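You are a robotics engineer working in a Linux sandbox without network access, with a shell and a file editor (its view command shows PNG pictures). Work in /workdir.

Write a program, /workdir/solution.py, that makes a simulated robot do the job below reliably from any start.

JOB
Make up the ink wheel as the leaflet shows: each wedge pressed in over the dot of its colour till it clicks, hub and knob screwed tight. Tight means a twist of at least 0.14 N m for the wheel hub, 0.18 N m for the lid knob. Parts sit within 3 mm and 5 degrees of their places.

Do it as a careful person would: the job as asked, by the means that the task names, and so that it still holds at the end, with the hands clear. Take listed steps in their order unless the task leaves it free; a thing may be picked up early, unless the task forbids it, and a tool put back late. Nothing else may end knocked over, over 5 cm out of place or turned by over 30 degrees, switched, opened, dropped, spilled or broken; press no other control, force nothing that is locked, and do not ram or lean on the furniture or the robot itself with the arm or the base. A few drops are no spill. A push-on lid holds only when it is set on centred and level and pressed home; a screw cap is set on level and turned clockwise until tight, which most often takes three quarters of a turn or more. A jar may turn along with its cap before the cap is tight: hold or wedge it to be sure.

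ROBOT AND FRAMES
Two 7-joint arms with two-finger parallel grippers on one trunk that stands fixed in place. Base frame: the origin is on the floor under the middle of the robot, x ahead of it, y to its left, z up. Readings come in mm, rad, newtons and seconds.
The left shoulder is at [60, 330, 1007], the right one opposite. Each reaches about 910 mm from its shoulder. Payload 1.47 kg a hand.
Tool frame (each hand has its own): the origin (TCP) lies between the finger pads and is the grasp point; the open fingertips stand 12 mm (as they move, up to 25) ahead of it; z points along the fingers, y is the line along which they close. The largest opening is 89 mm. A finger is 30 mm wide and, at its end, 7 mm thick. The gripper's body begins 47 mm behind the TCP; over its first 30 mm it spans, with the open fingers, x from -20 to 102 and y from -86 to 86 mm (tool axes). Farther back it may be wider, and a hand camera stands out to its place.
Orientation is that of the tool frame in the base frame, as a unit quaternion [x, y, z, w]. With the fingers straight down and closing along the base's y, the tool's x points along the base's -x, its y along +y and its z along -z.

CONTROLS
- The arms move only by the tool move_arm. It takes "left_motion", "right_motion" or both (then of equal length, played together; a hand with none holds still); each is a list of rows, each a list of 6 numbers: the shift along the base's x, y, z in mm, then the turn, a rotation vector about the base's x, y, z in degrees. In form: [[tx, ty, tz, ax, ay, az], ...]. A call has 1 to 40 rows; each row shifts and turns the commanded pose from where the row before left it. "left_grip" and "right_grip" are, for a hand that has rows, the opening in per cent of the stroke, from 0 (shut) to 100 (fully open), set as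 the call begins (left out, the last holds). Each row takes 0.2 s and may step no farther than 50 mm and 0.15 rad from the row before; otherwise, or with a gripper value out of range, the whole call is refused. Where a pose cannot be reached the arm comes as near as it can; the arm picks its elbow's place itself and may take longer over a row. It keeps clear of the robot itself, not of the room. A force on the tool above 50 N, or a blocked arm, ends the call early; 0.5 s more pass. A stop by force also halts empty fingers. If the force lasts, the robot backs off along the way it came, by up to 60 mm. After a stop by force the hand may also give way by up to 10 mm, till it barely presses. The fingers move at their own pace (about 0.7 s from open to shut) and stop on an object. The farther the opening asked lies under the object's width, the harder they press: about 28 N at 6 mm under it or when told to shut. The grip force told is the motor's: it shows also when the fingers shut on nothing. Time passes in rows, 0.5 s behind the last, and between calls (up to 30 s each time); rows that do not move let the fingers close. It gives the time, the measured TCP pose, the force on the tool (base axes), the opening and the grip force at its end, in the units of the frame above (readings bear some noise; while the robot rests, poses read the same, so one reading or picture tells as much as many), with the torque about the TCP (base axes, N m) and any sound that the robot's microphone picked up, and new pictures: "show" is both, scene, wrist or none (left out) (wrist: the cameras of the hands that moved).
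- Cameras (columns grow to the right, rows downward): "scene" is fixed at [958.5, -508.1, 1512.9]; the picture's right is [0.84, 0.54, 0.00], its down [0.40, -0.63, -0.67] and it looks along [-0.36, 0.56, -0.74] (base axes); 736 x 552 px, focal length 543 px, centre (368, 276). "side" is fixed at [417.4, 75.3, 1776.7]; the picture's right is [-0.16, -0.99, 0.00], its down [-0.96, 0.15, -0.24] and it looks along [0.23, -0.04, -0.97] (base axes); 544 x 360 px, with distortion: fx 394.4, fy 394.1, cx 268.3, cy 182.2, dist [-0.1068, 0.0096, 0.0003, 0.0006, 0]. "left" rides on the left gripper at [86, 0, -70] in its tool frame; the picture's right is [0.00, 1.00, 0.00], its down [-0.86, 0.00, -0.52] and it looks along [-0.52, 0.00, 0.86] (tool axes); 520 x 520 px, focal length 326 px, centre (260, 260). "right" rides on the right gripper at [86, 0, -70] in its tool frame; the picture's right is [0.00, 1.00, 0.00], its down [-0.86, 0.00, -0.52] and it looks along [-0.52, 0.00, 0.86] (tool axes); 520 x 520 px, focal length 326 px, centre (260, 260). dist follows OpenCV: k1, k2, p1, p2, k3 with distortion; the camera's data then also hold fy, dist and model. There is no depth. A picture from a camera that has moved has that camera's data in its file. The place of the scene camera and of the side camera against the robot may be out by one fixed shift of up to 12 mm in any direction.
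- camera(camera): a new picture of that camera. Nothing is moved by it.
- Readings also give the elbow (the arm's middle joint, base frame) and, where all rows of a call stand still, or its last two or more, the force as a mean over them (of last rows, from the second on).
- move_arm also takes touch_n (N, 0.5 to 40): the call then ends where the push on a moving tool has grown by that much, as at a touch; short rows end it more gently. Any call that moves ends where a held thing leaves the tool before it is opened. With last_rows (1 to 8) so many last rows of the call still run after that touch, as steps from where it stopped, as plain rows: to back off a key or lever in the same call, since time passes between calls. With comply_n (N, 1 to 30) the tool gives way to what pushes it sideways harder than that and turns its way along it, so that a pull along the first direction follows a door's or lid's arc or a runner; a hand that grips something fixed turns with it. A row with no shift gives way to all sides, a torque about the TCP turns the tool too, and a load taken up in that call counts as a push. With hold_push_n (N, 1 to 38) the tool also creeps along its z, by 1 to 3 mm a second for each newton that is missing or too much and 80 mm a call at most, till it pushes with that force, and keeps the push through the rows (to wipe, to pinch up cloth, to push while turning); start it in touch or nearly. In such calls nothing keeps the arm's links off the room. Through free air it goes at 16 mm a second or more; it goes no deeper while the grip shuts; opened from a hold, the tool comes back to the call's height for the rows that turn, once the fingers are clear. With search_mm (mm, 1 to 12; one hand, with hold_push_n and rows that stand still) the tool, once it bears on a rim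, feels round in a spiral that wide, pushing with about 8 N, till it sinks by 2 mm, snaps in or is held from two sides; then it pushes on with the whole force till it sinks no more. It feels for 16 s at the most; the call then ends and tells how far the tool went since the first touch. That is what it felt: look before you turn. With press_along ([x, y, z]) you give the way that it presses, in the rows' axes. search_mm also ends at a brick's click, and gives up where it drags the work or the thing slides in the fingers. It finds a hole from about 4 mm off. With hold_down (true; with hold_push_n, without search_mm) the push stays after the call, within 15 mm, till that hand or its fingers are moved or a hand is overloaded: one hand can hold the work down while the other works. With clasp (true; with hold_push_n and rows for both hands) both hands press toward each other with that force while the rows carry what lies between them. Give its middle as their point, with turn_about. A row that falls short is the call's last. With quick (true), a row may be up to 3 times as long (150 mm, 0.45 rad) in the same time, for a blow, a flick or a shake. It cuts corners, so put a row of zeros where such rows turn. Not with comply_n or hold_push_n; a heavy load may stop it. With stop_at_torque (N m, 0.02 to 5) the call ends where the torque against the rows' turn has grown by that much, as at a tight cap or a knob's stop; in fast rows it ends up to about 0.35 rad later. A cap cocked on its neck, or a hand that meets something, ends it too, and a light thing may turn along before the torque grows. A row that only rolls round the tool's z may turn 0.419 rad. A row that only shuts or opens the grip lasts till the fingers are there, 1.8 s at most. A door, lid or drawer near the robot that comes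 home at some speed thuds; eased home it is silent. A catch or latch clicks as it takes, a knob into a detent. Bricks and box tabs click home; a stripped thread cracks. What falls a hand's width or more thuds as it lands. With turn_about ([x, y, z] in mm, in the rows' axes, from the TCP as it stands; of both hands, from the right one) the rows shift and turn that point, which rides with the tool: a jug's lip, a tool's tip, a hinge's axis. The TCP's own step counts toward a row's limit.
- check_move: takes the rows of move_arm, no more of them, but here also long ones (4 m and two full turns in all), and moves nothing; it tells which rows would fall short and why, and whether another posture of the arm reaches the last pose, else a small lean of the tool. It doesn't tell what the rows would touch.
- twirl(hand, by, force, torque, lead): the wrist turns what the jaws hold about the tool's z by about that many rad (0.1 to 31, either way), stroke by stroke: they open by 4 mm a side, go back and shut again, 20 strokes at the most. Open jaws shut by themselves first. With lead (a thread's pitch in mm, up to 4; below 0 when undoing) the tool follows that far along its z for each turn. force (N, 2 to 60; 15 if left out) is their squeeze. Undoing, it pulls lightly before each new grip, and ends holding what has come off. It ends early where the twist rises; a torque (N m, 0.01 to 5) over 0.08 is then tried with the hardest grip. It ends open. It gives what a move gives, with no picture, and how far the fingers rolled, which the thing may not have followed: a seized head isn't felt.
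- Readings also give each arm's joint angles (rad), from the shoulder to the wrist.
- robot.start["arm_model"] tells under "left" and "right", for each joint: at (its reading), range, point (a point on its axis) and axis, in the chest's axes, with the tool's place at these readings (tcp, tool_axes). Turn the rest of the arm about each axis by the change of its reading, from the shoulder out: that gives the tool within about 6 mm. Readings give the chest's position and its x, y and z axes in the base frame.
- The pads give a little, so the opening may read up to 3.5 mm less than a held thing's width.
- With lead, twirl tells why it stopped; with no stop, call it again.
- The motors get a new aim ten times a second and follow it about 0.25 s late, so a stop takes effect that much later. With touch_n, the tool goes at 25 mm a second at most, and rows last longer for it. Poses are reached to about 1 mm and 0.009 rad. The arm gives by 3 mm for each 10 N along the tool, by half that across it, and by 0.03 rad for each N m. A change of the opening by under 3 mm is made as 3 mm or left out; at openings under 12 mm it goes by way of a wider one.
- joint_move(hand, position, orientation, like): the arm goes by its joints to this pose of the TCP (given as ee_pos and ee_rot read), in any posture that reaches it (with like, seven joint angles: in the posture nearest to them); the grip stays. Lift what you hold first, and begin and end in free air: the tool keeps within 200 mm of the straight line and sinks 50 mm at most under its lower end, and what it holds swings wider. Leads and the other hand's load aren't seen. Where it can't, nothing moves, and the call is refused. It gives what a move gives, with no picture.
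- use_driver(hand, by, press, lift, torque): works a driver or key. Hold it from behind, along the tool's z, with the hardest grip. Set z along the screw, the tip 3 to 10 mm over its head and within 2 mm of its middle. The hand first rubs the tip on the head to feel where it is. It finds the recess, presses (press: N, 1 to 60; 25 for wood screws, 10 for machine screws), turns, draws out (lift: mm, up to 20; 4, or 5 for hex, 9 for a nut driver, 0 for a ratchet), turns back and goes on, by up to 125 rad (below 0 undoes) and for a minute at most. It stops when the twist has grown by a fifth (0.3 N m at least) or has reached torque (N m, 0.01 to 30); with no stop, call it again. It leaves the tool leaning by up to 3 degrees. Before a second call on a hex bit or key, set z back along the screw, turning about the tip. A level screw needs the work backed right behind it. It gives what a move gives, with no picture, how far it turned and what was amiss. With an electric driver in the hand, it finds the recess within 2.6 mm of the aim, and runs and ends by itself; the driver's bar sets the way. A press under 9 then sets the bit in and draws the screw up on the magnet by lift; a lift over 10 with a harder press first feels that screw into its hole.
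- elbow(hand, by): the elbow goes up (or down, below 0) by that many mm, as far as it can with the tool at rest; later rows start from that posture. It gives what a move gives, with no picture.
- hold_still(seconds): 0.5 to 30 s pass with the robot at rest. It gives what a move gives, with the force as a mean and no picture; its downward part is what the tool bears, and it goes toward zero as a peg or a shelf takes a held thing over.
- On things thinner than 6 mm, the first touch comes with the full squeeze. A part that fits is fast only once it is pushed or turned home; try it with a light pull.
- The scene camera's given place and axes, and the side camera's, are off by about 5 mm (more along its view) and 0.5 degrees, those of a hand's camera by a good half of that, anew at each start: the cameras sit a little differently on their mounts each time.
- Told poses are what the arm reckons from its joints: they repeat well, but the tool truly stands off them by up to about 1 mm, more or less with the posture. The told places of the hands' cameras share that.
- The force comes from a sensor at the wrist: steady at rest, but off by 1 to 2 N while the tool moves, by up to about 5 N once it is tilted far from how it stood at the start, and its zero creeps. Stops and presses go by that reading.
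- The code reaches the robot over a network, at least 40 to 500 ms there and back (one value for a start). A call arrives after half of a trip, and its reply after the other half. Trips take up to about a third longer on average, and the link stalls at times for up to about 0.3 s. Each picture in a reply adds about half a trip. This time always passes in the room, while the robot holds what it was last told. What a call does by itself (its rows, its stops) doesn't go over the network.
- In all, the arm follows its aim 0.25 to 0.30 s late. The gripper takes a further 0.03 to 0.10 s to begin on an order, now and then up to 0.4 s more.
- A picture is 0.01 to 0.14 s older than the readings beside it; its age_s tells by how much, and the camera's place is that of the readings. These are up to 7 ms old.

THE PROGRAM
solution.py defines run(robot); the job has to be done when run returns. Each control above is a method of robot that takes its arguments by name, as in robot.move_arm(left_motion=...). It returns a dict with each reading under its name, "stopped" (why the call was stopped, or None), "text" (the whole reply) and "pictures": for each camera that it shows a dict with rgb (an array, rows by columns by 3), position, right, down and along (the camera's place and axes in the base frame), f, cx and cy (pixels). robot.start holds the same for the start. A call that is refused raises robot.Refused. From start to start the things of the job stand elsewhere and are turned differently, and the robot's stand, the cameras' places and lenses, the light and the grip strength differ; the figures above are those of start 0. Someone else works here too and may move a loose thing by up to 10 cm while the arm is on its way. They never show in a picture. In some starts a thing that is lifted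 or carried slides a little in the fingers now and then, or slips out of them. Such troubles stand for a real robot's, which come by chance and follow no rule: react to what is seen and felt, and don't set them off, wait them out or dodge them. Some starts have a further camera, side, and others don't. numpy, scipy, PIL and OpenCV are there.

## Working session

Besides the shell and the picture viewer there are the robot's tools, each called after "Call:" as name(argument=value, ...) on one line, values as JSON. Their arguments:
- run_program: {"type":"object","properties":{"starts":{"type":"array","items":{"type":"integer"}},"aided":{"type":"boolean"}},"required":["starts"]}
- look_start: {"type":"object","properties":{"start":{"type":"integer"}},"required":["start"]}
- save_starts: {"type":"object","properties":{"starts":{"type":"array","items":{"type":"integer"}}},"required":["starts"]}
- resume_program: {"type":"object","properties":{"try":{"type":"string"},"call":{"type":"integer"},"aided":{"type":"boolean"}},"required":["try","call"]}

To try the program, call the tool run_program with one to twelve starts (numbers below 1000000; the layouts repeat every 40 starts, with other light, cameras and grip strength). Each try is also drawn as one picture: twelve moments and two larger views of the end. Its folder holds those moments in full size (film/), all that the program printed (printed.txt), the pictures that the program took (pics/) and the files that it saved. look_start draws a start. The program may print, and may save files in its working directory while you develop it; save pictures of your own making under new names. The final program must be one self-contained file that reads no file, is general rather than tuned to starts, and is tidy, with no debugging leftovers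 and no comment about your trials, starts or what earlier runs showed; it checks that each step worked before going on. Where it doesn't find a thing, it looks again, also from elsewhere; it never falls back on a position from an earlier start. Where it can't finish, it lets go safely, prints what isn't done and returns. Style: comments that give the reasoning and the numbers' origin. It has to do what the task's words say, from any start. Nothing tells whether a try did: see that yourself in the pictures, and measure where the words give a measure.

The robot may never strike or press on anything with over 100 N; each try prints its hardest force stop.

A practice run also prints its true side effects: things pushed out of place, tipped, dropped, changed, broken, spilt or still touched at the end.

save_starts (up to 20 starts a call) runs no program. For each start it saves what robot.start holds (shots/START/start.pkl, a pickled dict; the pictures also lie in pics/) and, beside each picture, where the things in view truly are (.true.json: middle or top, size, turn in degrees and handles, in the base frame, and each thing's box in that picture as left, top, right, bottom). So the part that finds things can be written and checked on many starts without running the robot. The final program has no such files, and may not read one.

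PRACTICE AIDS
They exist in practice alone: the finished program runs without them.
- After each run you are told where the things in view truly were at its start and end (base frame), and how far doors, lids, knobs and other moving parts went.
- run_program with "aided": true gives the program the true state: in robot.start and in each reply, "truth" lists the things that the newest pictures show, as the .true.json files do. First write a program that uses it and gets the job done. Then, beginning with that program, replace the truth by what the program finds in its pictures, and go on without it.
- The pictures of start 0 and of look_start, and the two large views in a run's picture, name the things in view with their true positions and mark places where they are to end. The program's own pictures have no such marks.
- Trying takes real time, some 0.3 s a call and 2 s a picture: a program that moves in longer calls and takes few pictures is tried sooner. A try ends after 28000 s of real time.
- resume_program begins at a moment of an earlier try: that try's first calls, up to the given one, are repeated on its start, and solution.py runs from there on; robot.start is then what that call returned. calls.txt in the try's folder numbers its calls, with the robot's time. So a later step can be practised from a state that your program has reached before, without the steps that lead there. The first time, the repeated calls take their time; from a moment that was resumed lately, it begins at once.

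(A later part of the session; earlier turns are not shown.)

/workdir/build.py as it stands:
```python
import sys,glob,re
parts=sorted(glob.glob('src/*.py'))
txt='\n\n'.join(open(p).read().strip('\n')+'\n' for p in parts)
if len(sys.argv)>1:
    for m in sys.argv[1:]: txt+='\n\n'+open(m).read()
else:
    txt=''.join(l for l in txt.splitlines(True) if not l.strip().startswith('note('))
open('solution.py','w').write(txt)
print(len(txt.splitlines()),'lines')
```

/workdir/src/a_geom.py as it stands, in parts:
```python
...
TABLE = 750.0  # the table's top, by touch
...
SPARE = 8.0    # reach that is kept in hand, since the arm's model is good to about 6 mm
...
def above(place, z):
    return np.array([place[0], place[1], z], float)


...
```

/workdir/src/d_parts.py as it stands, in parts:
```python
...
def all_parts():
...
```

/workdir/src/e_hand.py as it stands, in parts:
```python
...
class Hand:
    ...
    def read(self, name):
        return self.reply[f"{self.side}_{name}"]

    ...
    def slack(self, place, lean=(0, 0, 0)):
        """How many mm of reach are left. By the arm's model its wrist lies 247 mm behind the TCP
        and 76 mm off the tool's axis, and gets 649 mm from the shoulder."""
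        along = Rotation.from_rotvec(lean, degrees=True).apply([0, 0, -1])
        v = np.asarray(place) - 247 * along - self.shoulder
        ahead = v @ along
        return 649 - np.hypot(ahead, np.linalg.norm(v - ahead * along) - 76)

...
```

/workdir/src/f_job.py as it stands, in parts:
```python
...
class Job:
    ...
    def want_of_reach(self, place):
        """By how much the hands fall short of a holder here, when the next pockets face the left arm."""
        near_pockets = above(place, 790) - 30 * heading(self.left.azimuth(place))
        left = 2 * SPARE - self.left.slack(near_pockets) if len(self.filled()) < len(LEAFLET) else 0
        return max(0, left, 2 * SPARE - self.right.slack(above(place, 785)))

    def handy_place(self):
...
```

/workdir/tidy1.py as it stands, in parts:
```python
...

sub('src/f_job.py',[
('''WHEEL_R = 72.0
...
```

View /workdir/runs/030_start69/film.png

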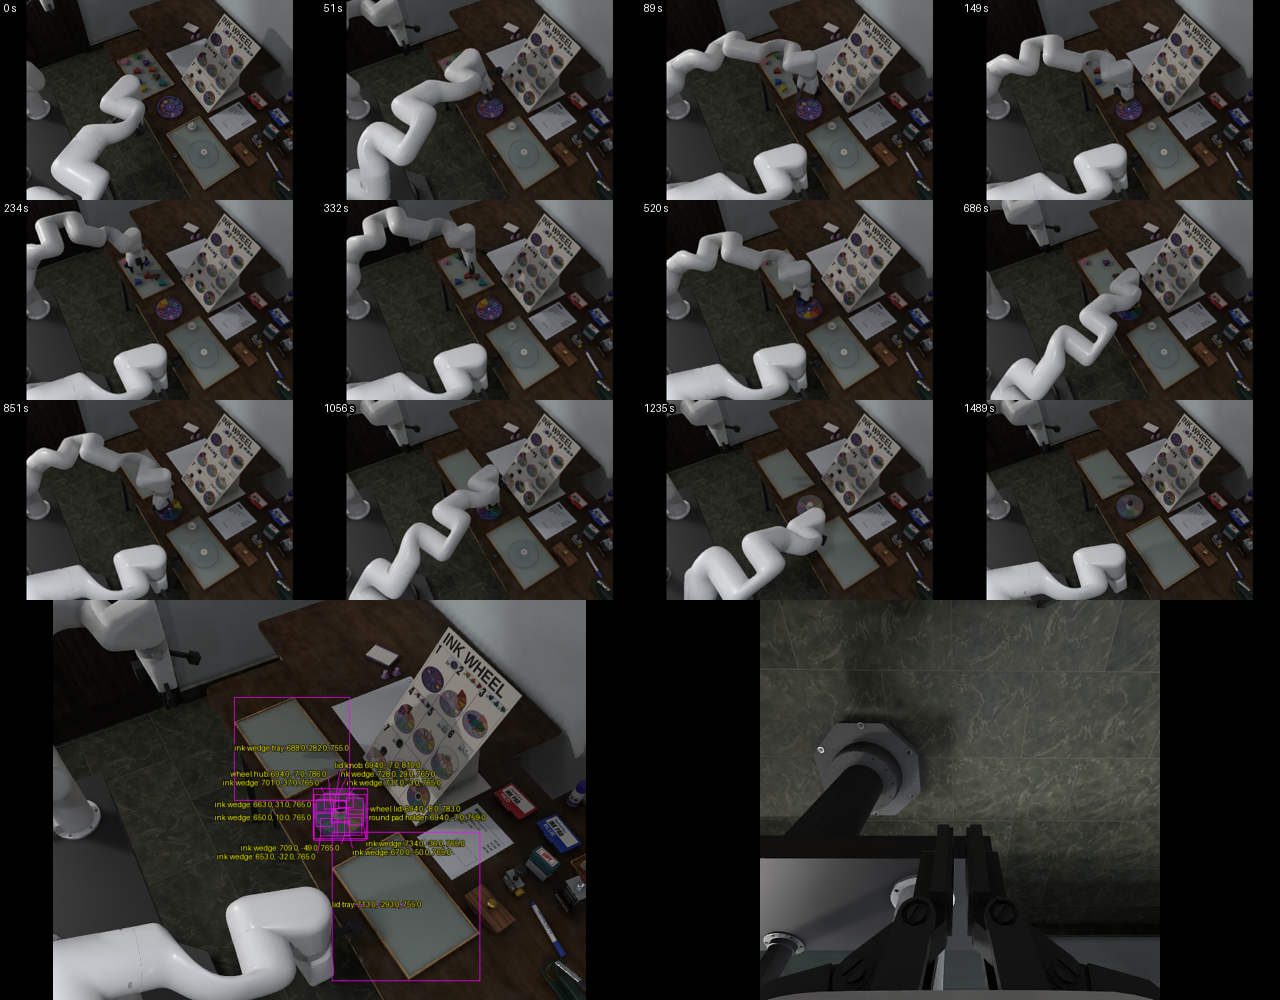

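Call:
run_program(starts=[40,49,50,53,54,56,58,59,60,61,62,63])

```text
start 40: the program ran to its end; ended at 1312 s after 670 calls; force stops 0; side effects: none; picture: runs/031_start40/film.png
truly, at the start (base frame, mm): round pad holder middle [698.0, 12.0, 759.0], turned -85.0 degrees; ink wedge middle [637.0, 297.0, 765.0], turned -93.0 degrees; ink wedge middle [729.0, 266.0, 765.0], turned -48.0 degrees; ink wedge middle [608.0, 156.0, 765.0], turned 117.0 degrees; ink wedge middle [724.0, 387.0, 765.0], turned 27.0 degrees; ink wedge middle [730.0, 149.0, 765.0], turned 72.0 degrees; ink wedge middle [634.0, 237.0, 765.0], turned -63.0 degrees; ink wedge middle [714.0, 326.0, 765.0], turned -33.0 degrees; ink wedge middle [634.0, 364.0, 765.0], turned 12.0 degrees; ink wedge middle [717.0, 203.0, 765.0], turned 57.0 degrees; wheel lid middle [635.0, -287.0, 773.0], turned -86.0 degrees; wheel hub middle [681.0, -128.0, 781.0], turned 154.0 degrees; lid knob middle [568.0, -126.0, 764.0], turned 79.0 degrees; lid tray middle [634.0, -261.0, 755.0], turned -86.0 degrees
truly, at the end (base frame, mm): round pad holder middle [689.0, 9.0, 759.0], turned -66.0 degrees; ink wedge middle [729.0, 26.0, 765.0], turned -66.0 degrees; ink wedge middle [737.0, -6.0, 765.0], turned -66.0 degrees; ink wedge middle [717.0, -27.0, 765.0], turned -66.0 degrees; ink wedge middle [681.0, -40.0, 765.0], turned -66.0 degrees; ink wedge middle [659.0, -28.0, 765.0], turned -66.0 degrees; ink wedge middle [642.0, 11.0, 765.0], turned -66.0 degrees; ink wedge middle [648.0, 35.0, 765.0], turned -66.0 degrees; ink wedge middle [681.0, 53.0, 765.0], turned -66.0 degrees; ink wedge middle [710.0, 54.0, 765.0], turned -66.0 degrees; wheel lid middle [689.0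, 8.0, 783.0], turned -40.0 degrees; wheel hub middle [689.0, 9.0, 786.0], turned 176.0 degrees; lid knob middle [689.0, 9.0, 810.0], turned 90.0 degrees; lid tray middle [634.0, -261.0, 755.0], turned -86.0 degrees; ink wedge tray middle [680.0, 270.0, 755.0], turned -88.0 degrees
orange wedge: it slipped out of the fingers
The ink wheel is made up.

start 49: the program ran to its end; ended at 1157 s after 575 calls; force stops 0; side effects: none; picture: runs/031_start49/film.png
truly, at the start (base frame, mm): round pad holder middle [582.0, -100.0, 759.0], turned 120.0 degrees; ink wedge middle [556.0, 231.0, 765.0], turned -94.0 degrees; ink wedge middle [647.0, 199.0, 765.0], turned -49.0 degrees; ink wedge middle [526.0, 97.0, 765.0], turned -104.0 degrees; ink wedge middle [644.0, 321.0, 765.0], turned 26.0 degrees; ink wedge middle [647.0, 82.0, 765.0], turned 71.0 degrees; ink wedge middle [552.0, 172.0, 765.0], turned -64.0 degrees; ink wedge middle [633.0, 259.0, 765.0], turned -34.0 degrees; ink wedge middle [553.0, 298.0, 765.0], turned 11.0 degrees; ink wedge middle [635.0, 137.0, 765.0], turned 56.0 degrees; wheel lid middle [595.0, -436.0, 773.0], turned -25.0 degrees; wheel hub middle [661.0, -282.0, 781.0], turned -89.0 degrees; lid knob middle [600.0, -300.0, 764.0], turned 55.0 degrees; ink wedge tray middle [598.0, 204.0, 755.0], turned -89.0 degrees; lid tray middle [620.0, -392.0, 755.0], turned -89.0 degrees
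truly, at the end (base frame, mm): round pad holder middle [585.0, -95.0, 759.0], turned -74.0 degrees; ink wedge middle [626.0, -83.0, 765.0], turned -74.0 degrees; ink wedge middle [630.0, -116.0, 765.0], turned -74.0 degrees; ink wedge middle [607.0, -134.0, 765.0], turned -74.0 degrees; ink wedge middle [569.0, -141.0, 765.0], turned -74.0 degrees; ink wedge middle [549.0, -127.0, 765.0], turned -74.0 degrees; ink wedge middle [538.0, -86.0, 765.0], turned -74.0 degrees; ink wedge middle [547.0, -63.0, 765.0], turned -74.0 degrees; ink wedge middle [584.0, -50.0, 765.0], turned -74.0 degrees; ink wedge middle [612.0, -53.0, 765.0], turned -75.0 degrees; wheel lid middle [585.0, -94.0, 783.0], turned 29.0 degrees; wheel hub middle [585.0, -95.0, 786.0], turned -55.0 degrees; lid knob middle [585.0, -95.0, 810.0], turned 78.0 degrees; lid tray middle [620.0, -392.0, 755.0], turned -90.0 degrees; ink wedge tray middle [598.0, 204.0, 755.0], turned -89.0 degrees
The ink wheel is made up.

start 50: the program ran to its end; ended at 1378 s after 700 calls; force stops 0; side effects: none; picture: runs/031_start50/film.png
truly, at the start (base frame, mm): round pad holder middle [669.0, 2.0, 759.0], turned -174.0 degrees; ink wedge middle [552.0, 329.0, 765.0], turned -93.0 degrees; ink wedge middle [644.0, 300.0, 765.0], turned -48.0 degrees; ink wedge middle [553.0, 168.0, 765.0], turned 180.0 degrees; ink wedge middle [638.0, 421.0, 765.0], turned 27.0 degrees; ink wedge middle [646.0, 182.0, 765.0], turned 72.0 degrees; ink wedge middle [549.0, 270.0, 765.0], turned -63.0 degrees; ink wedge middle [628.0, 360.0, 765.0], turned -33.0 degrees; ink wedge middle [512.0, 437.0, 765.0], turned 111.0 degrees; ink wedge middle [633.0, 237.0, 765.0], turned 57.0 degrees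; wheel lid middle [586.0, -343.0, 773.0], turned 138.0 degrees; wheel hub middle [631.0, -166.0, 781.0], turned -83.0 degrees; lid knob middle [501.0, -155.0, 764.0], turned 66.0 degrees; ink wedge tray middle [595.0, 303.0, 755.0], turned -88.0 degrees; lid tray middle [603.0, -280.0, 755.0], turned -83.0 degrees
truly, at the end (base frame, mm): round pad holder middle [674.0, 10.0, 759.0], turned -62.0 degrees; ink wedge middle [712.0, 30.0, 765.0], turned -62.0 degrees; ink wedge middle [723.0, -1.0, 765.0], turned -62.0 degrees; ink wedge middle [705.0, -23.0, 765.0], turned -62.0 degrees; ink wedge middle [670.0, -39.0, 765.0], turned -61.0 degrees; ink wedge middle [647.0, -29.0, 765.0], turned -61.0 degrees; ink wedge middle [627.0, 8.0, 765.0], turned -61.0 degrees; ink wedge middle [631.0, 32.0, 765.0], turned -62.0 degrees; ink wedge middle [663.0, 53.0, 765.0], turned -62.0 degrees; ink wedge middle [692.0, 56.0, 765.0], turned -62.0 degrees; wheel lid middle [674.0, 10.0, 783.0], turned -165.0 degrees; wheel hub middle [674.0, 10.0, 786.0], turned -54.0 degrees; lid knob middle [674.0, 10.0, 810.0], turned -52.0 degrees; ink wedge tray middle [595.0, 303.0, 755.0], turned -88.0 degrees; lid tray middle [603.0, -281.0, 755.0], turned -83.0 degrees; rocker blotter middle [780.0, -415.0, 778.0], turned -84.0 degrees
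lid knob: it has slid in the fingers
The ink wheel is made up.

start 53: the program ran to its end; ended at 1341 s after 576 calls; force stops 0; side effects: none; picture: runs/031_start53/film.png
truly, at the start (base frame, mm): round pad holder middle [738.0, 74.0, 759.0], turned 11.0 degrees; ink wedge middle [658.0, 375.0, 765.0], turned -87.0 degrees; ink wedge middle [753.0, 355.0, 765.0], turned -42.0 degrees; ink wedge middle [686.0, 216.0, 765.0], turned -95.0 degrees; ink wedge middle [734.0, 475.0, 765.0], turned 33.0 degrees; ink wedge middle [767.0, 238.0, 765.0], turned 78.0 degrees; ink wedge middle [662.0, 315.0, 765.0], turned -57.0 degrees; ink wedge middle [731.0, 412.0, 765.0], turned -27.0 degrees; ink wedge middle [662.0, 480.0, 765.0], turned -108.0 degrees; ink wedge middle [748.0, 291.0, 765.0], turned 63.0 degrees; wheel lid middle [684.0, -271.0, 773.0], turned -66.0 degrees; wheel hub middle [718.0, -67.0, 781.0], turned -20.0 degrees; lid knob middle [626.0, -120.0, 764.0], turned 149.0 degrees; lid tray middle [704.0, -195.0, 755.0], turned -89.0 degrees
truly, at the end (base frame, mm): round pad holder middle [647.0, 63.0, 759.0], turned -42.0 degrees; ink wedge middle [676.0, 95.0, 765.0], turned -42.0 degrees; ink wedge middle [697.0, 69.0, 765.0], turned -42.0 degrees; ink wedge middle [687.0, 42.0, 765.0], turned -42.0 degrees; ink wedge middle [659.0, 16.0, 765.0], turned -42.0 degrees; ink wedge middle [634.0, 17.0, 765.0], turned -42.0 degrees; ink wedge middle [603.0, 46.0, 765.0], turned -42.0 degrees; ink wedge middle [599.0, 70.0, 765.0], turned -42.0 degrees; ink wedge middle [622.0, 100.0, 765.0], turned -42.0 degrees; ink wedge middle [648.0, 113.0, 765.0], turned -42.0 degrees; wheel lid middle [647.0, 63.0, 783.0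], turned -19.0 degrees; wheel hub middle [647.0, 63.0, 786.0], turned -1.0 degrees; lid knob middle [647.0, 63.0, 810.0], turned 166.0 degrees; ink wedge tray middle [704.0, 353.0, 755.0], turned -82.0 degrees; lid tray middle [709.0, -194.0, 755.0], turned -90.0 degrees
The ink wheel is made up.

start 54: the program ran to its end; ended at 1191 s after 590 calls; force stops 0; side effects: none; picture: runs/031_start54/film.png
truly, at the start (base frame, mm): round pad holder middle [690.0, 95.0, 759.0], turned -164.0 degrees; ink wedge middle [617.0, 401.0, 765.0], turned -88.0 degrees; ink wedge middle [711.0, 380.0, 765.0], turned -43.0 degrees; ink wedge middle [633.0, 278.0, 765.0], turned 2.0 degrees; ink wedge middle [695.0, 500.0, 765.0], turned 32.0 degrees; ink wedge middle [723.0, 263.0, 765.0], turned 77.0 degrees; ink wedge middle [619.0, 342.0, 765.0], turned -58.0 degrees; ink wedge middle [690.0, 438.0, 765.0], turned -28.0 degrees; ink wedge middle [590.0, 474.0, 765.0], turned 48.0 degrees; ink wedge middle [705.0, 316.0, 765.0], turned 62.0 degrees; wheel lid middle [611.0, -294.0, 773.0], turned 168.0 degrees; wheel hub middle [680.0, -125.0, 781.0], turned 99.0 degrees; lid knob middle [547.0, -141.0, 764.0], turned -115.0 degrees; lid tray middle [636.0, -257.0, 755.0], turned -87.0 degrees
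truly, at the end (base frame, mm): round pad holder middle [649.0, 70.0, 759.0], turned 135.0 degrees; ink wedge middle [618.0, 40.0, 765.0], turned 135.0 degrees; ink wedge middle [599.0, 67.0, 765.0], turned 135.0 degrees; ink wedge middle [610.0, 93.0, 765.0], turned 135.0 degrees; ink wedge middle [639.0, 118.0, 765.0], turned 135.0 degrees; ink wedge middle [664.0, 115.0, 765.0], turned 135.0 degrees; ink wedge middle [694.0, 85.0, 765.0], turned 135.0 degrees; ink wedge middle [697.0, 61.0, 765.0], turned 135.0 degrees; ink wedge middle [672.0, 32.0, 765.0], turned 135.0 degrees; ink wedge middle [645.0, 20.0, 765.0], turned 135.0 degrees; wheel lid middle [648.0, 71.0, 783.0], turned -147.0 degrees; wheel hub middle [649.0, 70.0, 786.0], turned 114.0 degrees; lid knob middle [649.0, 70.0, 810.0], turned -101.0 degrees; ink wedge tray middle [662.0, 379.0, 755.0], turned -83.0 degrees; lid tray middle [637.0, -257.0, 755.0], turned -87.0 degrees
The ink wheel is made up.

start 56: the program ran to its end; ended at 1226 s after 610 calls; force stops 0; side effects: none; picture: runs/031_start56/film.png
truly, at the start (base frame, mm): round pad holder middle [594.0, -102.0, 759.0], turned -87.0 degrees; ink wedge middle [536.0, 198.0, 765.0], turned -89.0 degrees; ink wedge middle [630.0, 176.0, 765.0], turned -44.0 degrees; ink wedge middle [552.0, 74.0, 765.0], turned 1.0 degrees; ink wedge middle [646.0, 309.0, 765.0], turned 174.0 degrees; ink wedge middle [641.0, 59.0, 765.0], turned 76.0 degrees; ink wedge middle [538.0, 139.0, 765.0], turned -59.0 degrees; ink wedge middle [645.0, 245.0, 765.0], turned -174.0 degrees; ink wedge middle [521.0, 274.0, 765.0], turned 176.0 degrees; ink wedge middle [624.0, 112.0, 765.0], turned 61.0 degrees; wheel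 lid middle [537.0, -418.0, 773.0], turned -86.0 degrees; wheel hub middle [551.0, -296.0, 781.0], turned -134.0 degrees; lid knob middle [447.0, -317.0, 764.0], turned -96.0 degrees; lid tray middle [535.0, -383.0, 755.0], turned -86.0 degrees
truly, at the end (base frame, mm): round pad holder middle [602.0, -103.0, 759.0], turned -83.0 degrees; ink wedge middle [645.0, -98.0, 765.0], turned -83.0 degrees; ink wedge middle [643.0, -132.0, 765.0], turned -83.0 degrees; ink wedge middle [618.0, -145.0, 765.0], turned -83.0 degrees; ink wedge middle [580.0, -147.0, 765.0], turned -83.0 degrees; ink wedge middle [562.0, -129.0, 765.0], turned -83.0 degrees; ink wedge middle [557.0, -87.0, 765.0], turned -83.0 degrees; ink wedge middle [570.0, -66.0, 765.0], turned -83.0 degrees; ink wedge middle [608.0, -59.0, 765.0], turned -83.0 degrees; ink wedge middle [635.0, -66.0, 765.0], turned -83.0 degrees; wheel lid middle [602.0, -103.0, 783.0], turned -9.0 degrees; wheel hub middle [602.0, -103.0, 786.0], turned -110.0 degrees; lid knob middle [602.0, -103.0, 810.0], turned -45.0 degrees; lid tray middle [537.0, -384.0, 755.0], turned -86.0 degrees; ink wedge tray middle [581.0, 175.0, 755.0], turned -84.0 degrees; rocker blotter middle [730.0, -515.0, 778.0], turned -84.0 degrees
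The ink wheel is made up.

start 58: the program ran to its end; ended at 1278 s after 623 calls; force stops 0; side effects: none; picture: runs/031_start58/film.png
truly, at the start (base frame, mm): round pad holder middle [609.0, -66.0, 759.0], turned 2.0 degrees; ink wedge middle [490.0, 262.0, 765.0], turned -146.0 degrees; ink wedge middle [609.0, 225.0, 765.0], turned -45.0 degrees; ink wedge middle [525.0, 113.0, 765.0], turned 72.0 degrees; ink wedge middle [596.0, 345.0, 765.0], turned 30.0 degrees; ink wedge middle [618.0, 108.0, 765.0], turned 75.0 degrees; ink wedge middle [516.0, 190.0, 765.0], turned -60.0 degrees; ink wedge middle [590.0, 284.0, 765.0], turned -30.0 degrees; ink wedge middle [490.0, 355.0, 765.0], turned -53.0 degrees; ink wedge middle [602.0, 161.0, 765.0], turned 60.0 degrees; wheel lid middle [531.0, -448.0, 773.0], turned -111.0 degrees; wheel hub middle [602.0, -268.0, 781.0], turned 21.0 degrees; lid knob middle [497.0, -248.0, 764.0], turned -93.0 degrees; lid tray middle [533.0, -360.0, 755.0], turned -93.0 degrees; ink wedge tray middle [560.0, 225.0, 755.0], turned -85.0 degrees
truly, at the end (base frame, mm): round pad holder middle [606.0, -63.0, 759.0], turned -91.0 degrees; ink wedge middle [649.0, -64.0, 765.0], turned -91.0 degrees; ink wedge middle [642.0, -97.0, 765.0], turned -91.0 degrees; ink wedge middle [616.0, -107.0, 765.0], turned -91.0 degrees; ink wedge middle [577.0, -103.0, 765.0], turned -91.0 degrees; ink wedge middle [562.0, -83.0, 765.0], turned -91.0 degrees; ink wedge middle [563.0, -41.0, 765.0], turned -91.0 degrees; ink wedge middle [579.0, -22.0, 765.0], turned -91.0 degrees; ink wedge middle [617.0, -20.0, 765.0], turned -91.0 degrees; ink wedge middle [644.0, -31.0, 765.0], turned -91.0 degrees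; wheel lid middle [606.0, -63.0, 783.0], turned -59.0 degrees; wheel hub middle [606.0, -63.0, 786.0], turned 36.0 degrees; lid knob middle [606.0, -63.0, 810.0], turned -79.0 degrees; lid tray middle [533.0, -360.0, 755.0], turned -93.0 degrees; ink wedge tray middle [560.0, 225.0, 755.0], turned -85.0 degrees; rocker blotter middle [730.0, -465.0, 778.0], turned -84.0 degrees
truly, parts that move: seal press die slides from 0 (shut) to 4 (open) mm: -0 at the start, -0 to -0 on the way, -0 at the end
red wedge: the fingers did not close on it
The ink wheel is made up.

start 59: the program ran to its end; ended at 1379 s after 602 calls; force stops 0; side effects: none; picture: runs/031_start59/film.png
truly, at the start (base frame, mm): round pad holder middle [635.0, -10.0, 759.0], turned -171.0 degrees; ink wedge middle [661.0, 292.0, 765.0], turned -93.0 degrees; ink wedge middle [753.0, 261.0, 765.0], turned -48.0 degrees; ink wedge middle [667.0, 167.0, 765.0], turned -3.0 degrees; ink wedge middle [748.0, 383.0, 765.0], turned 27.0 degrees; ink wedge middle [754.0, 144.0, 765.0], turned 72.0 degrees; ink wedge middle [658.0, 233.0, 765.0], turned -63.0 degrees; ink wedge middle [738.0, 321.0, 765.0], turned -33.0 degrees; ink wedge middle [657.0, 359.0, 765.0], turned 12.0 degrees; ink wedge middle [741.0, 198.0, 765.0], turned 57.0 degrees; wheel lid middle [666.0, -371.0, 773.0], turned 101.0 degrees; wheel hub middle [592.0, -173.0, 781.0], turned -20.0 degrees; lid knob middle [624.0, -235.0, 764.0], turned -101.0 degrees; lid tray middle [648.0, -286.0, 755.0], turned -96.0 degrees
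truly, at the end (base frame, mm): round pad holder middle [635.0, -2.0, 759.0], turned 130.0 degrees; ink wedge middle [602.0, -29.0, 765.0], turned 130.0 degrees; ink wedge middle [585.0, -1.0, 765.0], turned 130.0 degrees; ink wedge middle [599.0, 25.0, 765.0], turned 130.0 degrees; ink wedge middle [630.0, 47.0, 765.0], turned 129.0 degrees; ink wedge middle [654.0, 42.0, 765.0], turned 130.0 degrees; ink wedge middle [681.0, 9.0, 765.0], turned 130.0 degrees; ink wedge middle [682.0, -15.0, 765.0], turned 130.0 degrees; ink wedge middle [655.0, -42.0, 765.0], turned 130.0 degrees; ink wedge middle [627.0, -51.0, 765.0], turned 130.0 degrees; wheel lid middle [634.0, -2.0, 783.0], turned 153.0 degrees; wheel hub middle [635.0, -2.0, 786.0], turned -5.0 degrees; lid knob middle [635.0, -2.0, 810.0], turned -77.0 degrees; lid tray middle [648.0, -286.0, 755.0], turned -96.0 degrees; ink wedge tray middle [704.0, 265.0, 755.0], turned -88.0 degrees
yellow wedge: it slipped out of the fingers
The ink wheel is made up.

start 60: the program ran to its end; ended at 1252 s after 619 calls; force stops 0; side effects: none; picture: runs/031_start60/film.png
truly, at the start (base frame, mm): round pad holder middle [635.0, -40.0, 759.0], turned -78.0 degrees; ink wedge middle [597.0, 257.0, 765.0], turned -93.0 degrees; ink wedge middle [688.0, 227.0, 765.0], turned -48.0 degrees; ink wedge middle [576.0, 110.0, 765.0], turned -134.0 degrees; ink wedge middle [706.0, 363.0, 765.0], turned 19.0 degrees; ink wedge middle [689.0, 109.0, 765.0], turned 72.0 degrees; ink wedge middle [573.0, 187.0, 765.0], turned 151.0 degrees; ink wedge middle [673.0, 286.0, 765.0], turned -33.0 degrees; ink wedge middle [600.0, 343.0, 765.0], turned -76.0 degrees; ink wedge middle [677.0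, 164.0, 765.0], turned 57.0 degrees; wheel lid middle [609.0, -370.0, 773.0], turned -79.0 degrees; wheel hub middle [623.0, -224.0, 781.0], turned 135.0 degrees; lid knob middle [544.0, -196.0, 764.0], turned -58.0 degrees; lid tray middle [595.0, -334.0, 755.0], turned -95.0 degrees; ink wedge tray middle [639.0, 230.0, 755.0], turned -88.0 degrees
truly, at the end (base frame, mm): round pad holder middle [643.0, -37.0, 759.0], turned -56.0 degrees; ink wedge middle [678.0, -13.0, 765.0], turned -56.0 degrees; ink wedge middle [692.0, -43.0, 765.0], turned -56.0 degrees; ink wedge middle [676.0, -67.0, 765.0], turned -56.0 degrees; ink wedge middle [642.0, -86.0, 765.0], turned -56.0 degrees; ink wedge middle [619.0, -78.0, 765.0], turned -56.0 degrees; ink wedge middle [595.0, -43.0, 765.0], turned -56.0 degrees; ink wedge middle [597.0, -18.0, 765.0], turned -56.0 degrees; ink wedge middle [627.0, 5.0, 765.0], turned -57.0 degrees; ink wedge middle [655.0, 11.0, 765.0], turned -56.0 degrees; wheel lid middle [643.0, -36.0, 783.0], turned -3.0 degrees; wheel hub middle [643.0, -37.0, 786.0], turned 178.0 degrees; lid knob middle [643.0, -37.0, 810.0], turned -16.0 degrees; lid tray middle [595.0, -334.0, 755.0], turned -95.0 degrees; ink wedge tray middle [639.0, 230.0, 755.0], turned -88.0 degrees
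The ink wheel is made up.

start 61: the program ran to its end; ended at 1334 s after 645 calls; force stops 0; side effects: none; picture: runs/031_start61/film.png
truly, at the start (base frame, mm): round pad holder middle [726.0, 26.0, 759.0], turned 104.0 degrees; ink wedge middle [598.0, 360.0, 765.0], turned -100.0 degrees; ink wedge middle [685.0, 319.0, 765.0], turned -55.0 degrees; ink wedge middle [589.0, 235.0, 765.0], turned -10.0 degrees; ink wedge middle [694.0, 440.0, 765.0], turned 20.0 degrees; ink wedge middle [673.0, 202.0, 765.0], turned 65.0 degrees; ink wedge middle [588.0, 301.0, 765.0], turned -70.0 degrees; ink wedge middle [677.0, 380.0, 765.0], turned -40.0 degrees; ink wedge middle [611.0, 450.0, 765.0], turned -36.0 degrees; ink wedge middle [667.0, 258.0, 765.0], turned 50.0 degrees; wheel lid middle [669.0, -368.0, 773.0], turned 15.0 degrees; wheel hub middle [709.0, -241.0, 781.0], turned -88.0 degrees; lid knob middle [654.0, -207.0, 764.0], turned -66.0 degrees; lid tray middle [659.0, -315.0, 755.0], turned -90.0 degrees; ink wedge tray middle [637.0, 328.0, 755.0], turned -95.0 degrees
truly, at the end (base frame, mm): round pad holder middle [686.0, 9.0, 759.0], turned -76.0 degrees; ink wedge middle [728.0, 19.0, 765.0], turned -76.0 degrees; ink wedge middle [730.0, -15.0, 765.0], turned -76.0 degrees; ink wedge middle [707.0, -31.0, 765.0], turned -76.0 degrees; ink wedge middle [669.0, -37.0, 765.0], turned -76.0 degrees; ink wedge middle [650.0, -22.0, 765.0], turned -76.0 degrees; ink wedge middle [639.0, 19.0, 765.0], turned -76.0 degrees; ink wedge middle [650.0, 42.0, 765.0], turned -76.0 degrees; ink wedge middle [686.0, 53.0, 765.0], turned -76.0 degrees; ink wedge middle [715.0, 49.0, 765.0], turned -76.0 degrees;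 wheel lid middle [686.0, 9.0, 783.0], turned 64.0 degrees; wheel hub middle [686.0, 9.0, 786.0], turned -66.0 degrees; lid knob middle [686.0, 9.0, 810.0], turned -46.0 degrees; ink wedge tray middle [637.0, 328.0, 755.0], turned -95.0 degrees; lid tray middle [659.0, -315.0, 755.0], turned -90.0 degrees
red wedge: the fingers did not close on it
green wedge: it slipped out of the fingers
The ink wheel is made up.

start 62: the program ran to its end; ended at 1641 s after 731 calls; force stops 0; side effects: none; picture: runs/031_start62/film.png
truly, at the start (base frame, mm): round pad holder middle [554.0, -130.0, 759.0], turned -99.0 degrees; ink wedge middle [482.0, 169.0, 765.0], turned -95.0 degrees; ink wedge middle [573.0, 136.0, 765.0], turned -50.0 degrees; ink wedge middle [478.0, 30.0, 765.0], turned 24.0 degrees; ink wedge middle [602.0, 273.0, 765.0], turned 65.0 degrees; ink wedge middle [571.0, 18.0, 765.0], turned 70.0 degrees; ink wedge middle [477.0, 109.0, 765.0], turned -65.0 degrees; ink wedge middle [559.0, 196.0, 765.0], turned -35.0 degrees; ink wedge middle [449.0, 260.0, 765.0], turned -174.0 degrees; ink wedge middle [560.0, 73.0, 765.0], turned 55.0 degrees; wheel lid middle [549.0, -459.0, 773.0], turned -95.0 degrees; wheel hub middle [630.0, -337.0, 781.0], turned -12.0 degrees; lid knob middle [486.0, -342.0, 764.0], turned 160.0 degrees; ink wedge tray middle [524.0, 141.0, 755.0], turned -90.0 degrees; lid tray middle [552.0, -424.0, 755.0], turned -95.0 degrees
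truly, at the end (base frame, mm): round pad holder middle [563.0, -127.0, 759.0], turned -92.0 degrees; ink wedge middle [606.0, -128.0, 765.0], turned -92.0 degrees; ink wedge middle [600.0, -161.0, 765.0], turned -92.0 degrees; ink wedge middle [573.0, -171.0, 765.0], turned -91.0 degrees; ink wedge middle [535.0, -167.0, 765.0], turned -92.0 degrees; ink wedge middle [520.0, -147.0, 765.0], turned -91.0 degrees; ink wedge middle [521.0, -104.0, 765.0], turned -92.0 degrees; ink wedge middle [537.0, -85.0, 765.0], turned -92.0 degrees; ink wedge middle [575.0, -84.0, 765.0], turned -92.0 degrees; ink wedge middle [602.0, -95.0, 765.0], turned -91.0 degrees; wheel lid middle [563.0, -127.0, 783.0], turned -38.0 degrees; wheel hub middle [563.0, -127.0, 786.0], turned 11.0 degrees; lid knob middle [563.0, -127.0, 810.0], turned -173.0 degrees; lid tray middle [552.0, -424.0, 755.0], turned -95.0 degrees; ink wedge tray middle [524.0, 141.0, 755.0], turned -90.0 degrees; rocker blotter middle [730.0, -565.0, 778.0], turned -84.0 degrees
blue wedge: the fingers did not close on it
blue wedge: the fingers landed on something
The ink wheel is made up.

start 63: the program ran to its end; ended at 1399 s after 682 calls; force stops 0; side effects: none; picture: runs/031_start63/film.png
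truly, at the start (base frame, mm): round pad holder middle [684.0, 9.0, 759.0], turned -54.0 degrees; ink wedge middle [592.0, 324.0, 765.0], turned -94.0 degrees; ink wedge middle [684.0, 293.0, 765.0], turned -49.0 degrees; ink wedge middle [566.0, 168.0, 765.0], turned -80.0 degrees; ink wedge middle [679.0, 414.0, 765.0], turned 26.0 degrees; ink wedge middle [684.0, 176.0, 765.0], turned 71.0 degrees; ink wedge middle [588.0, 265.0, 765.0], turned -64.0 degrees; ink wedge middle [669.0, 353.0, 765.0], turned -34.0 degrees; ink wedge middle [552.0, 428.0, 765.0], turned 137.0 degrees; ink wedge middle [672.0, 230.0, 765.0], turned 56.0 degrees; wheel lid middle [664.0, -332.0, 773.0], turned -86.0 degrees; wheel hub middle [692.0, -201.0, 781.0], turned -96.0 degrees; lid knob middle [628.0, -185.0, 764.0], turned 106.0 degrees; lid tray middle [640.0, -307.0, 755.0], turned -96.0 degrees; ink wedge tray middle [635.0, 297.0, 755.0], turned -89.0 degrees; rocker blotter middle [830.0, -415.0, 778.0], turned -84.0 degrees
truly, at the end (base frame, mm): round pad holder middle [691.0, 11.0, 759.0], turned -99.0 degrees; ink wedge middle [733.0, 5.0, 765.0], turned -99.0 degrees; ink wedge middle [723.0, -27.0, 765.0], turned -99.0 degrees; ink wedge middle [695.0, -33.0, 765.0], turned -99.0 degrees; ink wedge middle [657.0, -24.0, 765.0], turned -99.0 degrees; ink wedge middle [645.0, -3.0, 765.0], turned -99.0 degrees; ink wedge middle [652.0, 39.0, 765.0], turned -99.0 degrees; ink wedge middle [670.0, 56.0, 765.0], turned -99.0 degrees; ink wedge middle [708.0, 53.0, 765.0], turned -99.0 degrees; ink wedge middle [733.0, 38.0, 765.0], turned -99.0 degrees; wheel lid middle [691.0, 12.0, 783.0], turned -32.0 degrees; wheel hub middle [691.0, 11.0, 786.0], turned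 -101.0 degrees; lid knob middle [691.0, 11.0, 810.0], turned 42.0 degrees; ink wedge tray middle [635.0, 297.0, 755.0], turned -89.0 degrees; lid tray middle [640.0, -307.0, 755.0], turned -96.0 degrees
brown wedge: the fingers did not close on it
lid knob: its place is out of reach
The ink wheel is made up.
```

```bash
cd /workdir; for d in runs/030_start* runs/031_start*; do echo $d $(grep ' twist ' $d/notes.txt | sed 's/.*\[\([0-9.]*\) .*/\1/') clicks $(grep -c 'press True' $d/notes.txt) noclick $(grep -c 'press False' $d/notes.txt) coax $(grep -c coax $d/notes.txt) rearr $(grep -c rearrange $d/notes.txt) lowered $(grep -c lowered $d/notes.txt) touched $(grep -c touched $d/notes.txt); done; grep -v -E 'felt|pushed|off |press|released|fell short|regrip|spin' runs/031_start53/notes.txt | cut -c1-150 | sed -n '1,22p'; grep -B4 -A10 'out of reach' runs/031_start63/notes.txt | cut -c1-150
```

```text
runs/030_start51 0.23 0.26 clicks 9 noclick 0 coax 0 rearr 2 lowered 3 touched 1
runs/030_start55 0.25 0.28 clicks 9 noclick 0 coax 0 rearr 1 lowered 3 touched 3
runs/030_start57 0.23 0.27 clicks 9 noclick 0 coax 0 rearr 0 lowered 3 touched 0
runs/030_start65 0.24 0.27 clicks 9 noclick 0 coax 0 rearr 1 lowered 7 touched 0
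runs/030_start67 0.23 0.26 clicks 9 noclick 0 coax 0 rearr 1 lowered 3 touched 0
runs/030_start69 0.24 0.26 clicks 9 noclick 0 coax 0 rearr 1 lowered 9 touched 0
runs/030_start72 0.24 0.27 clicks 9 noclick 0 coax 0 rearr 0 lowered 3 touched 0
runs/030_start79 0.22 0.25 clicks 9 noclick 0 coax 0 rearr 0 lowered 3 touched 1
runs/031_start40 0.23 0.26 clicks 9 noclick 0 coax 0 rearr 0 lowered 3 touched 1
runs/031_start49 0.23 0.25 clicks 9 noclick 0 coax 0 rearr 0 lowered 3 touched 2
runs/031_start50 0.22 0.27 clicks 9 noclick 0 coax 0 rearr 0 lowered 3 touched 0
runs/031_start53 0.27 0.26 clicks 9 noclick 0 coax 0 rearr 0 lowered 3 touched 0
runs/031_start54 0.25 0.26 clicks 9 noclick 0 coax 0 rearr 0 lowered 3 touched 0
runs/031_start56 0.26 0.25 clicks 9 noclick 0 coax 0 rearr 0 lowered 3 touched 0
runs/031_start58 0.23 0.25 clicks 9 noclick 0 coax 0 rearr 0 lowered 3 touched 0
runs/031_start59 0.25 0.26 clicks 9 noclick 0 coax 0 rearr 1 lowered 3 touched 1
runs/031_start60 0.25 0.25 clicks 9 noclick 0 coax 0 rearr 0 lowered 4 touched 0
runs/031_start61 0.24 0.27 clicks 9 noclick 0 coax 0 rearr 0 lowered 3 touched 5
runs/031_start62 0.26 0.28 clicks 9 noclick 0 coax 0 rearr 1 lowered 3 touched 0
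runs/031_start63 0.26 0.25 clicks 9 noclick 0 coax 0 rearr 0 lowered 3 touched 0
1 t24 stock ['green wedge']
2 t30 holder [739.36  75.17 753.51 100.94] 0.76 8
3 t37 holder [734.25  74.35 752.67 100.96] 0.82 7
4 t43 holder [739.23  76.33 753.34 100.94] 0.85 7
5 t47 holder [739.35  76.24 753.22 100.93] 0.85 8
6 t53 holder [738.41  71.25 752.99 100.92] 0.80 8
6 t53 holder [737.64  74.3  750.16 100.9 ] 0.82 7
6 t53 holder [737.75  74.16 749.96 100.87] 0.85 7
6 t53 holder [737.8   74.08 749.87 100.88] 0.85 8
6 t53 holder [737.96  74.23 750.02 100.86] 0.80 8
6 t53 mount right [ 1.    0.41  4.03 -0.05 -0.01  0.06] [0.32 0.22 0.29]
9 t68 holder [737.59  74.45 749.79 100.88] 0.84 6
10 t93 holder [649.42  58.58 749.81 101.06] 0.85 8
10 t93 jump left [ 400.  400. 1000.] [ 0.4  0.4 -0.2] [-0.197, -0.438, -0.003, 2.368, -0.005, 1.21, 0.002] []
10 t93 jump left [577.4  115.87 930.  ] [-0.3   0.53  0.2 ] [0.379, 0.328, 0.014, 1.726, -0.005, 1.089, 0.005] []
11 t109 holder [647.32  58.63 754.02 101.11] 0.85 5
12 t116 holder [651.64  57.5  754.31 101.14] 0.85 8
13 t120 holder [651.75  57.36 753.63 101.14] 0.84 9
14 t127 holder [650.26  61.58 754.32 101.13] 0.85 7
14 t127 holder [649.74  59.37 749.97 100.97] 0.84 5
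14 t127 holder [649.86  59.23 749.96 101.01] 0.86 8
14 t127 holder [649.86  59.14 749.82 101.01] 0.83 9
58 t1092 inspect lid knob [ 628.5  -184.26  754.24   -0.02] 1.84 0.62 0.49
58 t1092 pinch lid knob 28.10 [-0.8  -0.41  0.36 -0.19]
59 t1112 in hand lid knob -0.27 0.52 28.10 
59 t1112 holder [689.5   10.53 750.26 -15.52] 0.37 0
59 t1112 PRINT lid knob: its place is out of reach
59 t1112 put down lid knob [ 628.3  -184.52  755.     60.  ] 0.00 (149.99999999999997, array([0., 0., 0.]))
59 t1112 landed [ 0.53 -0.7  -0.3 ]
60 t1139 holder [689.62  10.29 750.33 -15.52] 0.36 1
62 t1150 inspect lid knob [ 629.27 -185.15  753.89   -0.02] 1.64 0.63 0.43
65 t1161 hole [0.97 0.77 0.97 1.65 0.89]
65 t1161 puzzle lid knob [ 629.06 -185.25  754.15    7.74] 0.62 754.00 0.64 
65 t1161 pinch lid knob 28.10 [ 0.25  0.47  0.66 -0.23]
66 t1185 in hand lid knob -0.15 0.43 28.10 
66 t1185 holder [689.27  10.58 750.26  64.47] 0.38 0
66 t1185 lowered lid knob 0 0 [-0.22 -0.58 -5.9 ] 55.40
```

View /workdir/runs/031_start53/film.png

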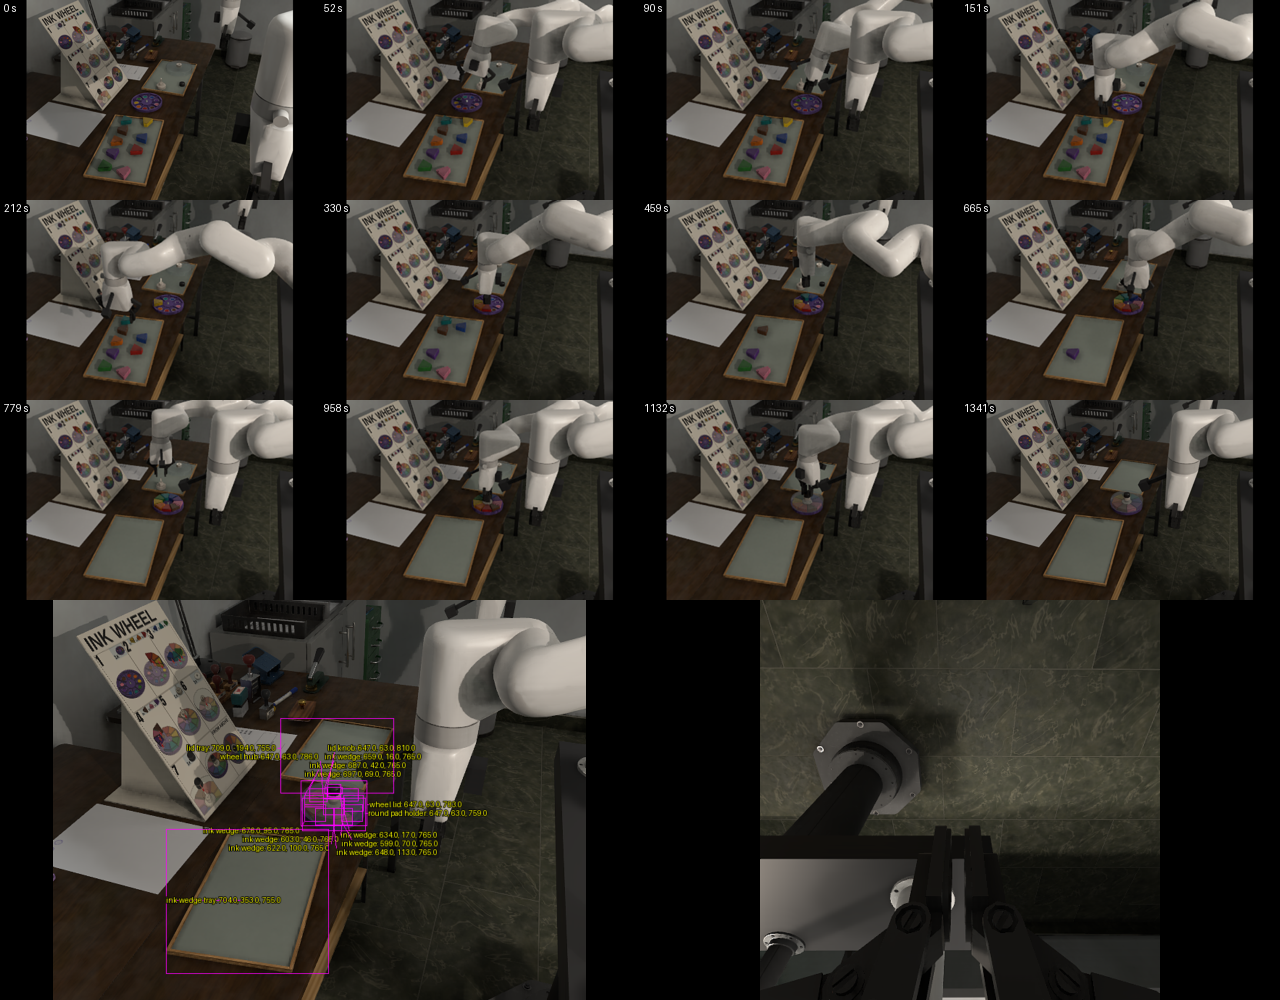

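```bash
cd /workdir && python3 - <<'EOF'
p='src/f_job.py'; s=open(p).read()
a='''        return max(0, left, 2 * SPARE - self.right.slack(above(place, 785)))
'''
b='''        # The right arm is stretched most at the knob, with its TCP about 95 mm over the table.
        return max(0, left, 2 * SPARE - self.right.slack(above(place, TABLE + 95)))
'''
assert a in s
open(p,'w').write(s.replace(a,b))
EOF
grep -h -E 'slipped|slid' runs/02[2-9]_start*/printed.txt runs/03*/printed.txt | sort | uniq -c; for f in runs/02[4-7]*/printed.txt; do echo $f $(grep -E '^(lid|wheel)' $f | tr '\n' ';'); done; cat exp/e10.py
```

```text
      1 blue it slipped out of the fingers
      1 blue wedge: it has slid in the fingers
      5 blue wedge: it slipped out of the fingers
      2 brown wedge: it slipped out of the fingers
      1 green wedge: it slipped out of the fingers
      1 knob it slipped out of the fingers
      1 lid knob: it has slid in the fingers
      1 lid: it slipped out of the fingers
      1 orange wedge: it slipped out of the fingers
      1 pink wedge: it slipped out of the fingers
      3 purple wedge: it slipped out of the fingers
      2 red it slipped out of the fingers
      1 teal wedge: it slipped out of the fingers
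      1 wheel hub: it slipped out of the fingers
      4 yellow wedge: it slipped out of the fingers
runs/024_start1/printed.txt
runs/024_start12/printed.txt
runs/024_start24/printed.txt
runs/024_start6/printed.txt
runs/025_start1/printed.txt wheel hub: DROPPED swing 0;lid: DROPPED swing 0;lid knob: DROPPED swing 60;
runs/025_start17/printed.txt
runs/026_start12/printed.txt
runs/026_start24/printed.txt
runs/026_start6/printed.txt
runs/027_start42/printed.txt
runs/027_start43/printed.txt lid: it slipped out of the fingers;
runs/027_start44/printed.txt
runs/027_start45/printed.txt
runs/027_start47/printed.txt
runs/027_start48/printed.txt
_hover=Job.hover; _done=set(); _rng=None
def _drop(job,part,seat):
    global _rng
    hand=job.hand_for(part)
    if _rng is None: _rng=np.random.default_rng(int(hand.robot.start['left_ee_pos'][0]*10)+SEED)
    rng=_rng
    if part.name in _done or part.name not in DROP: return _hover(job,part,seat)
    _done.add(part.name)
    H=job.holder[:3,3]; start=hand.aim.copy()
    spot_=start+rng.uniform(0.1,1.0)*(H-start)+rng.uniform(-25,25,3)
    swing=rng.choice(SWINGS) if part.name!='lid' else 0
    if swing:
        hand.move(above(hand.aim,900),pace=15)
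        yaw=hand.yaw_at(spot_,180); lean=hand.outward(spot_,swing); ax=attitude(yaw,lean).apply([0,0,1])
        place=above(spot_,job.skyline(spot_,spot_,part.radius+40,part)+(22 if not part.round else 12))-35*ax
        if hand.slack(place,lean)<5: place=place-40*heading(hand.azimuth(place))
        hand.move(above(place,900),yaw,lean); hand.move(place)
        hand.held=None; hand.grip(70)
    else:
        z=job.skyline(start,H,part.radius,part)+6+hand.aim[2]-part.pose[2,3]
        hand.move(above(start,z),pace=10); hand.move(above(spot_,z),pace=25)
        hand.held=None; hand.move(hand.aim+0.15*above(H-start,0),gap=part.width+14,pace=25)
    hand.held=part
    raise Setback('DROPPED swing %d'%swing)
Job.hover=_drop
SEED=0; SWINGS=[0,50,60,70]
DROP=['yellow wedge','red wedge','teal wedge','green wedge','brown wedge','purple wedge','wheel hub','lid','lid knob']
```

```bash
cd /workdir && cat > exp/e14.py <<'EOF'
SEED=7; SWINGS=[0]
DROP=[p.name for p in all_parts().values()]
EOF
python3 build.py exp/dbg.py exp/e10.py exp/e14.py
```

```text
1708 lines
```

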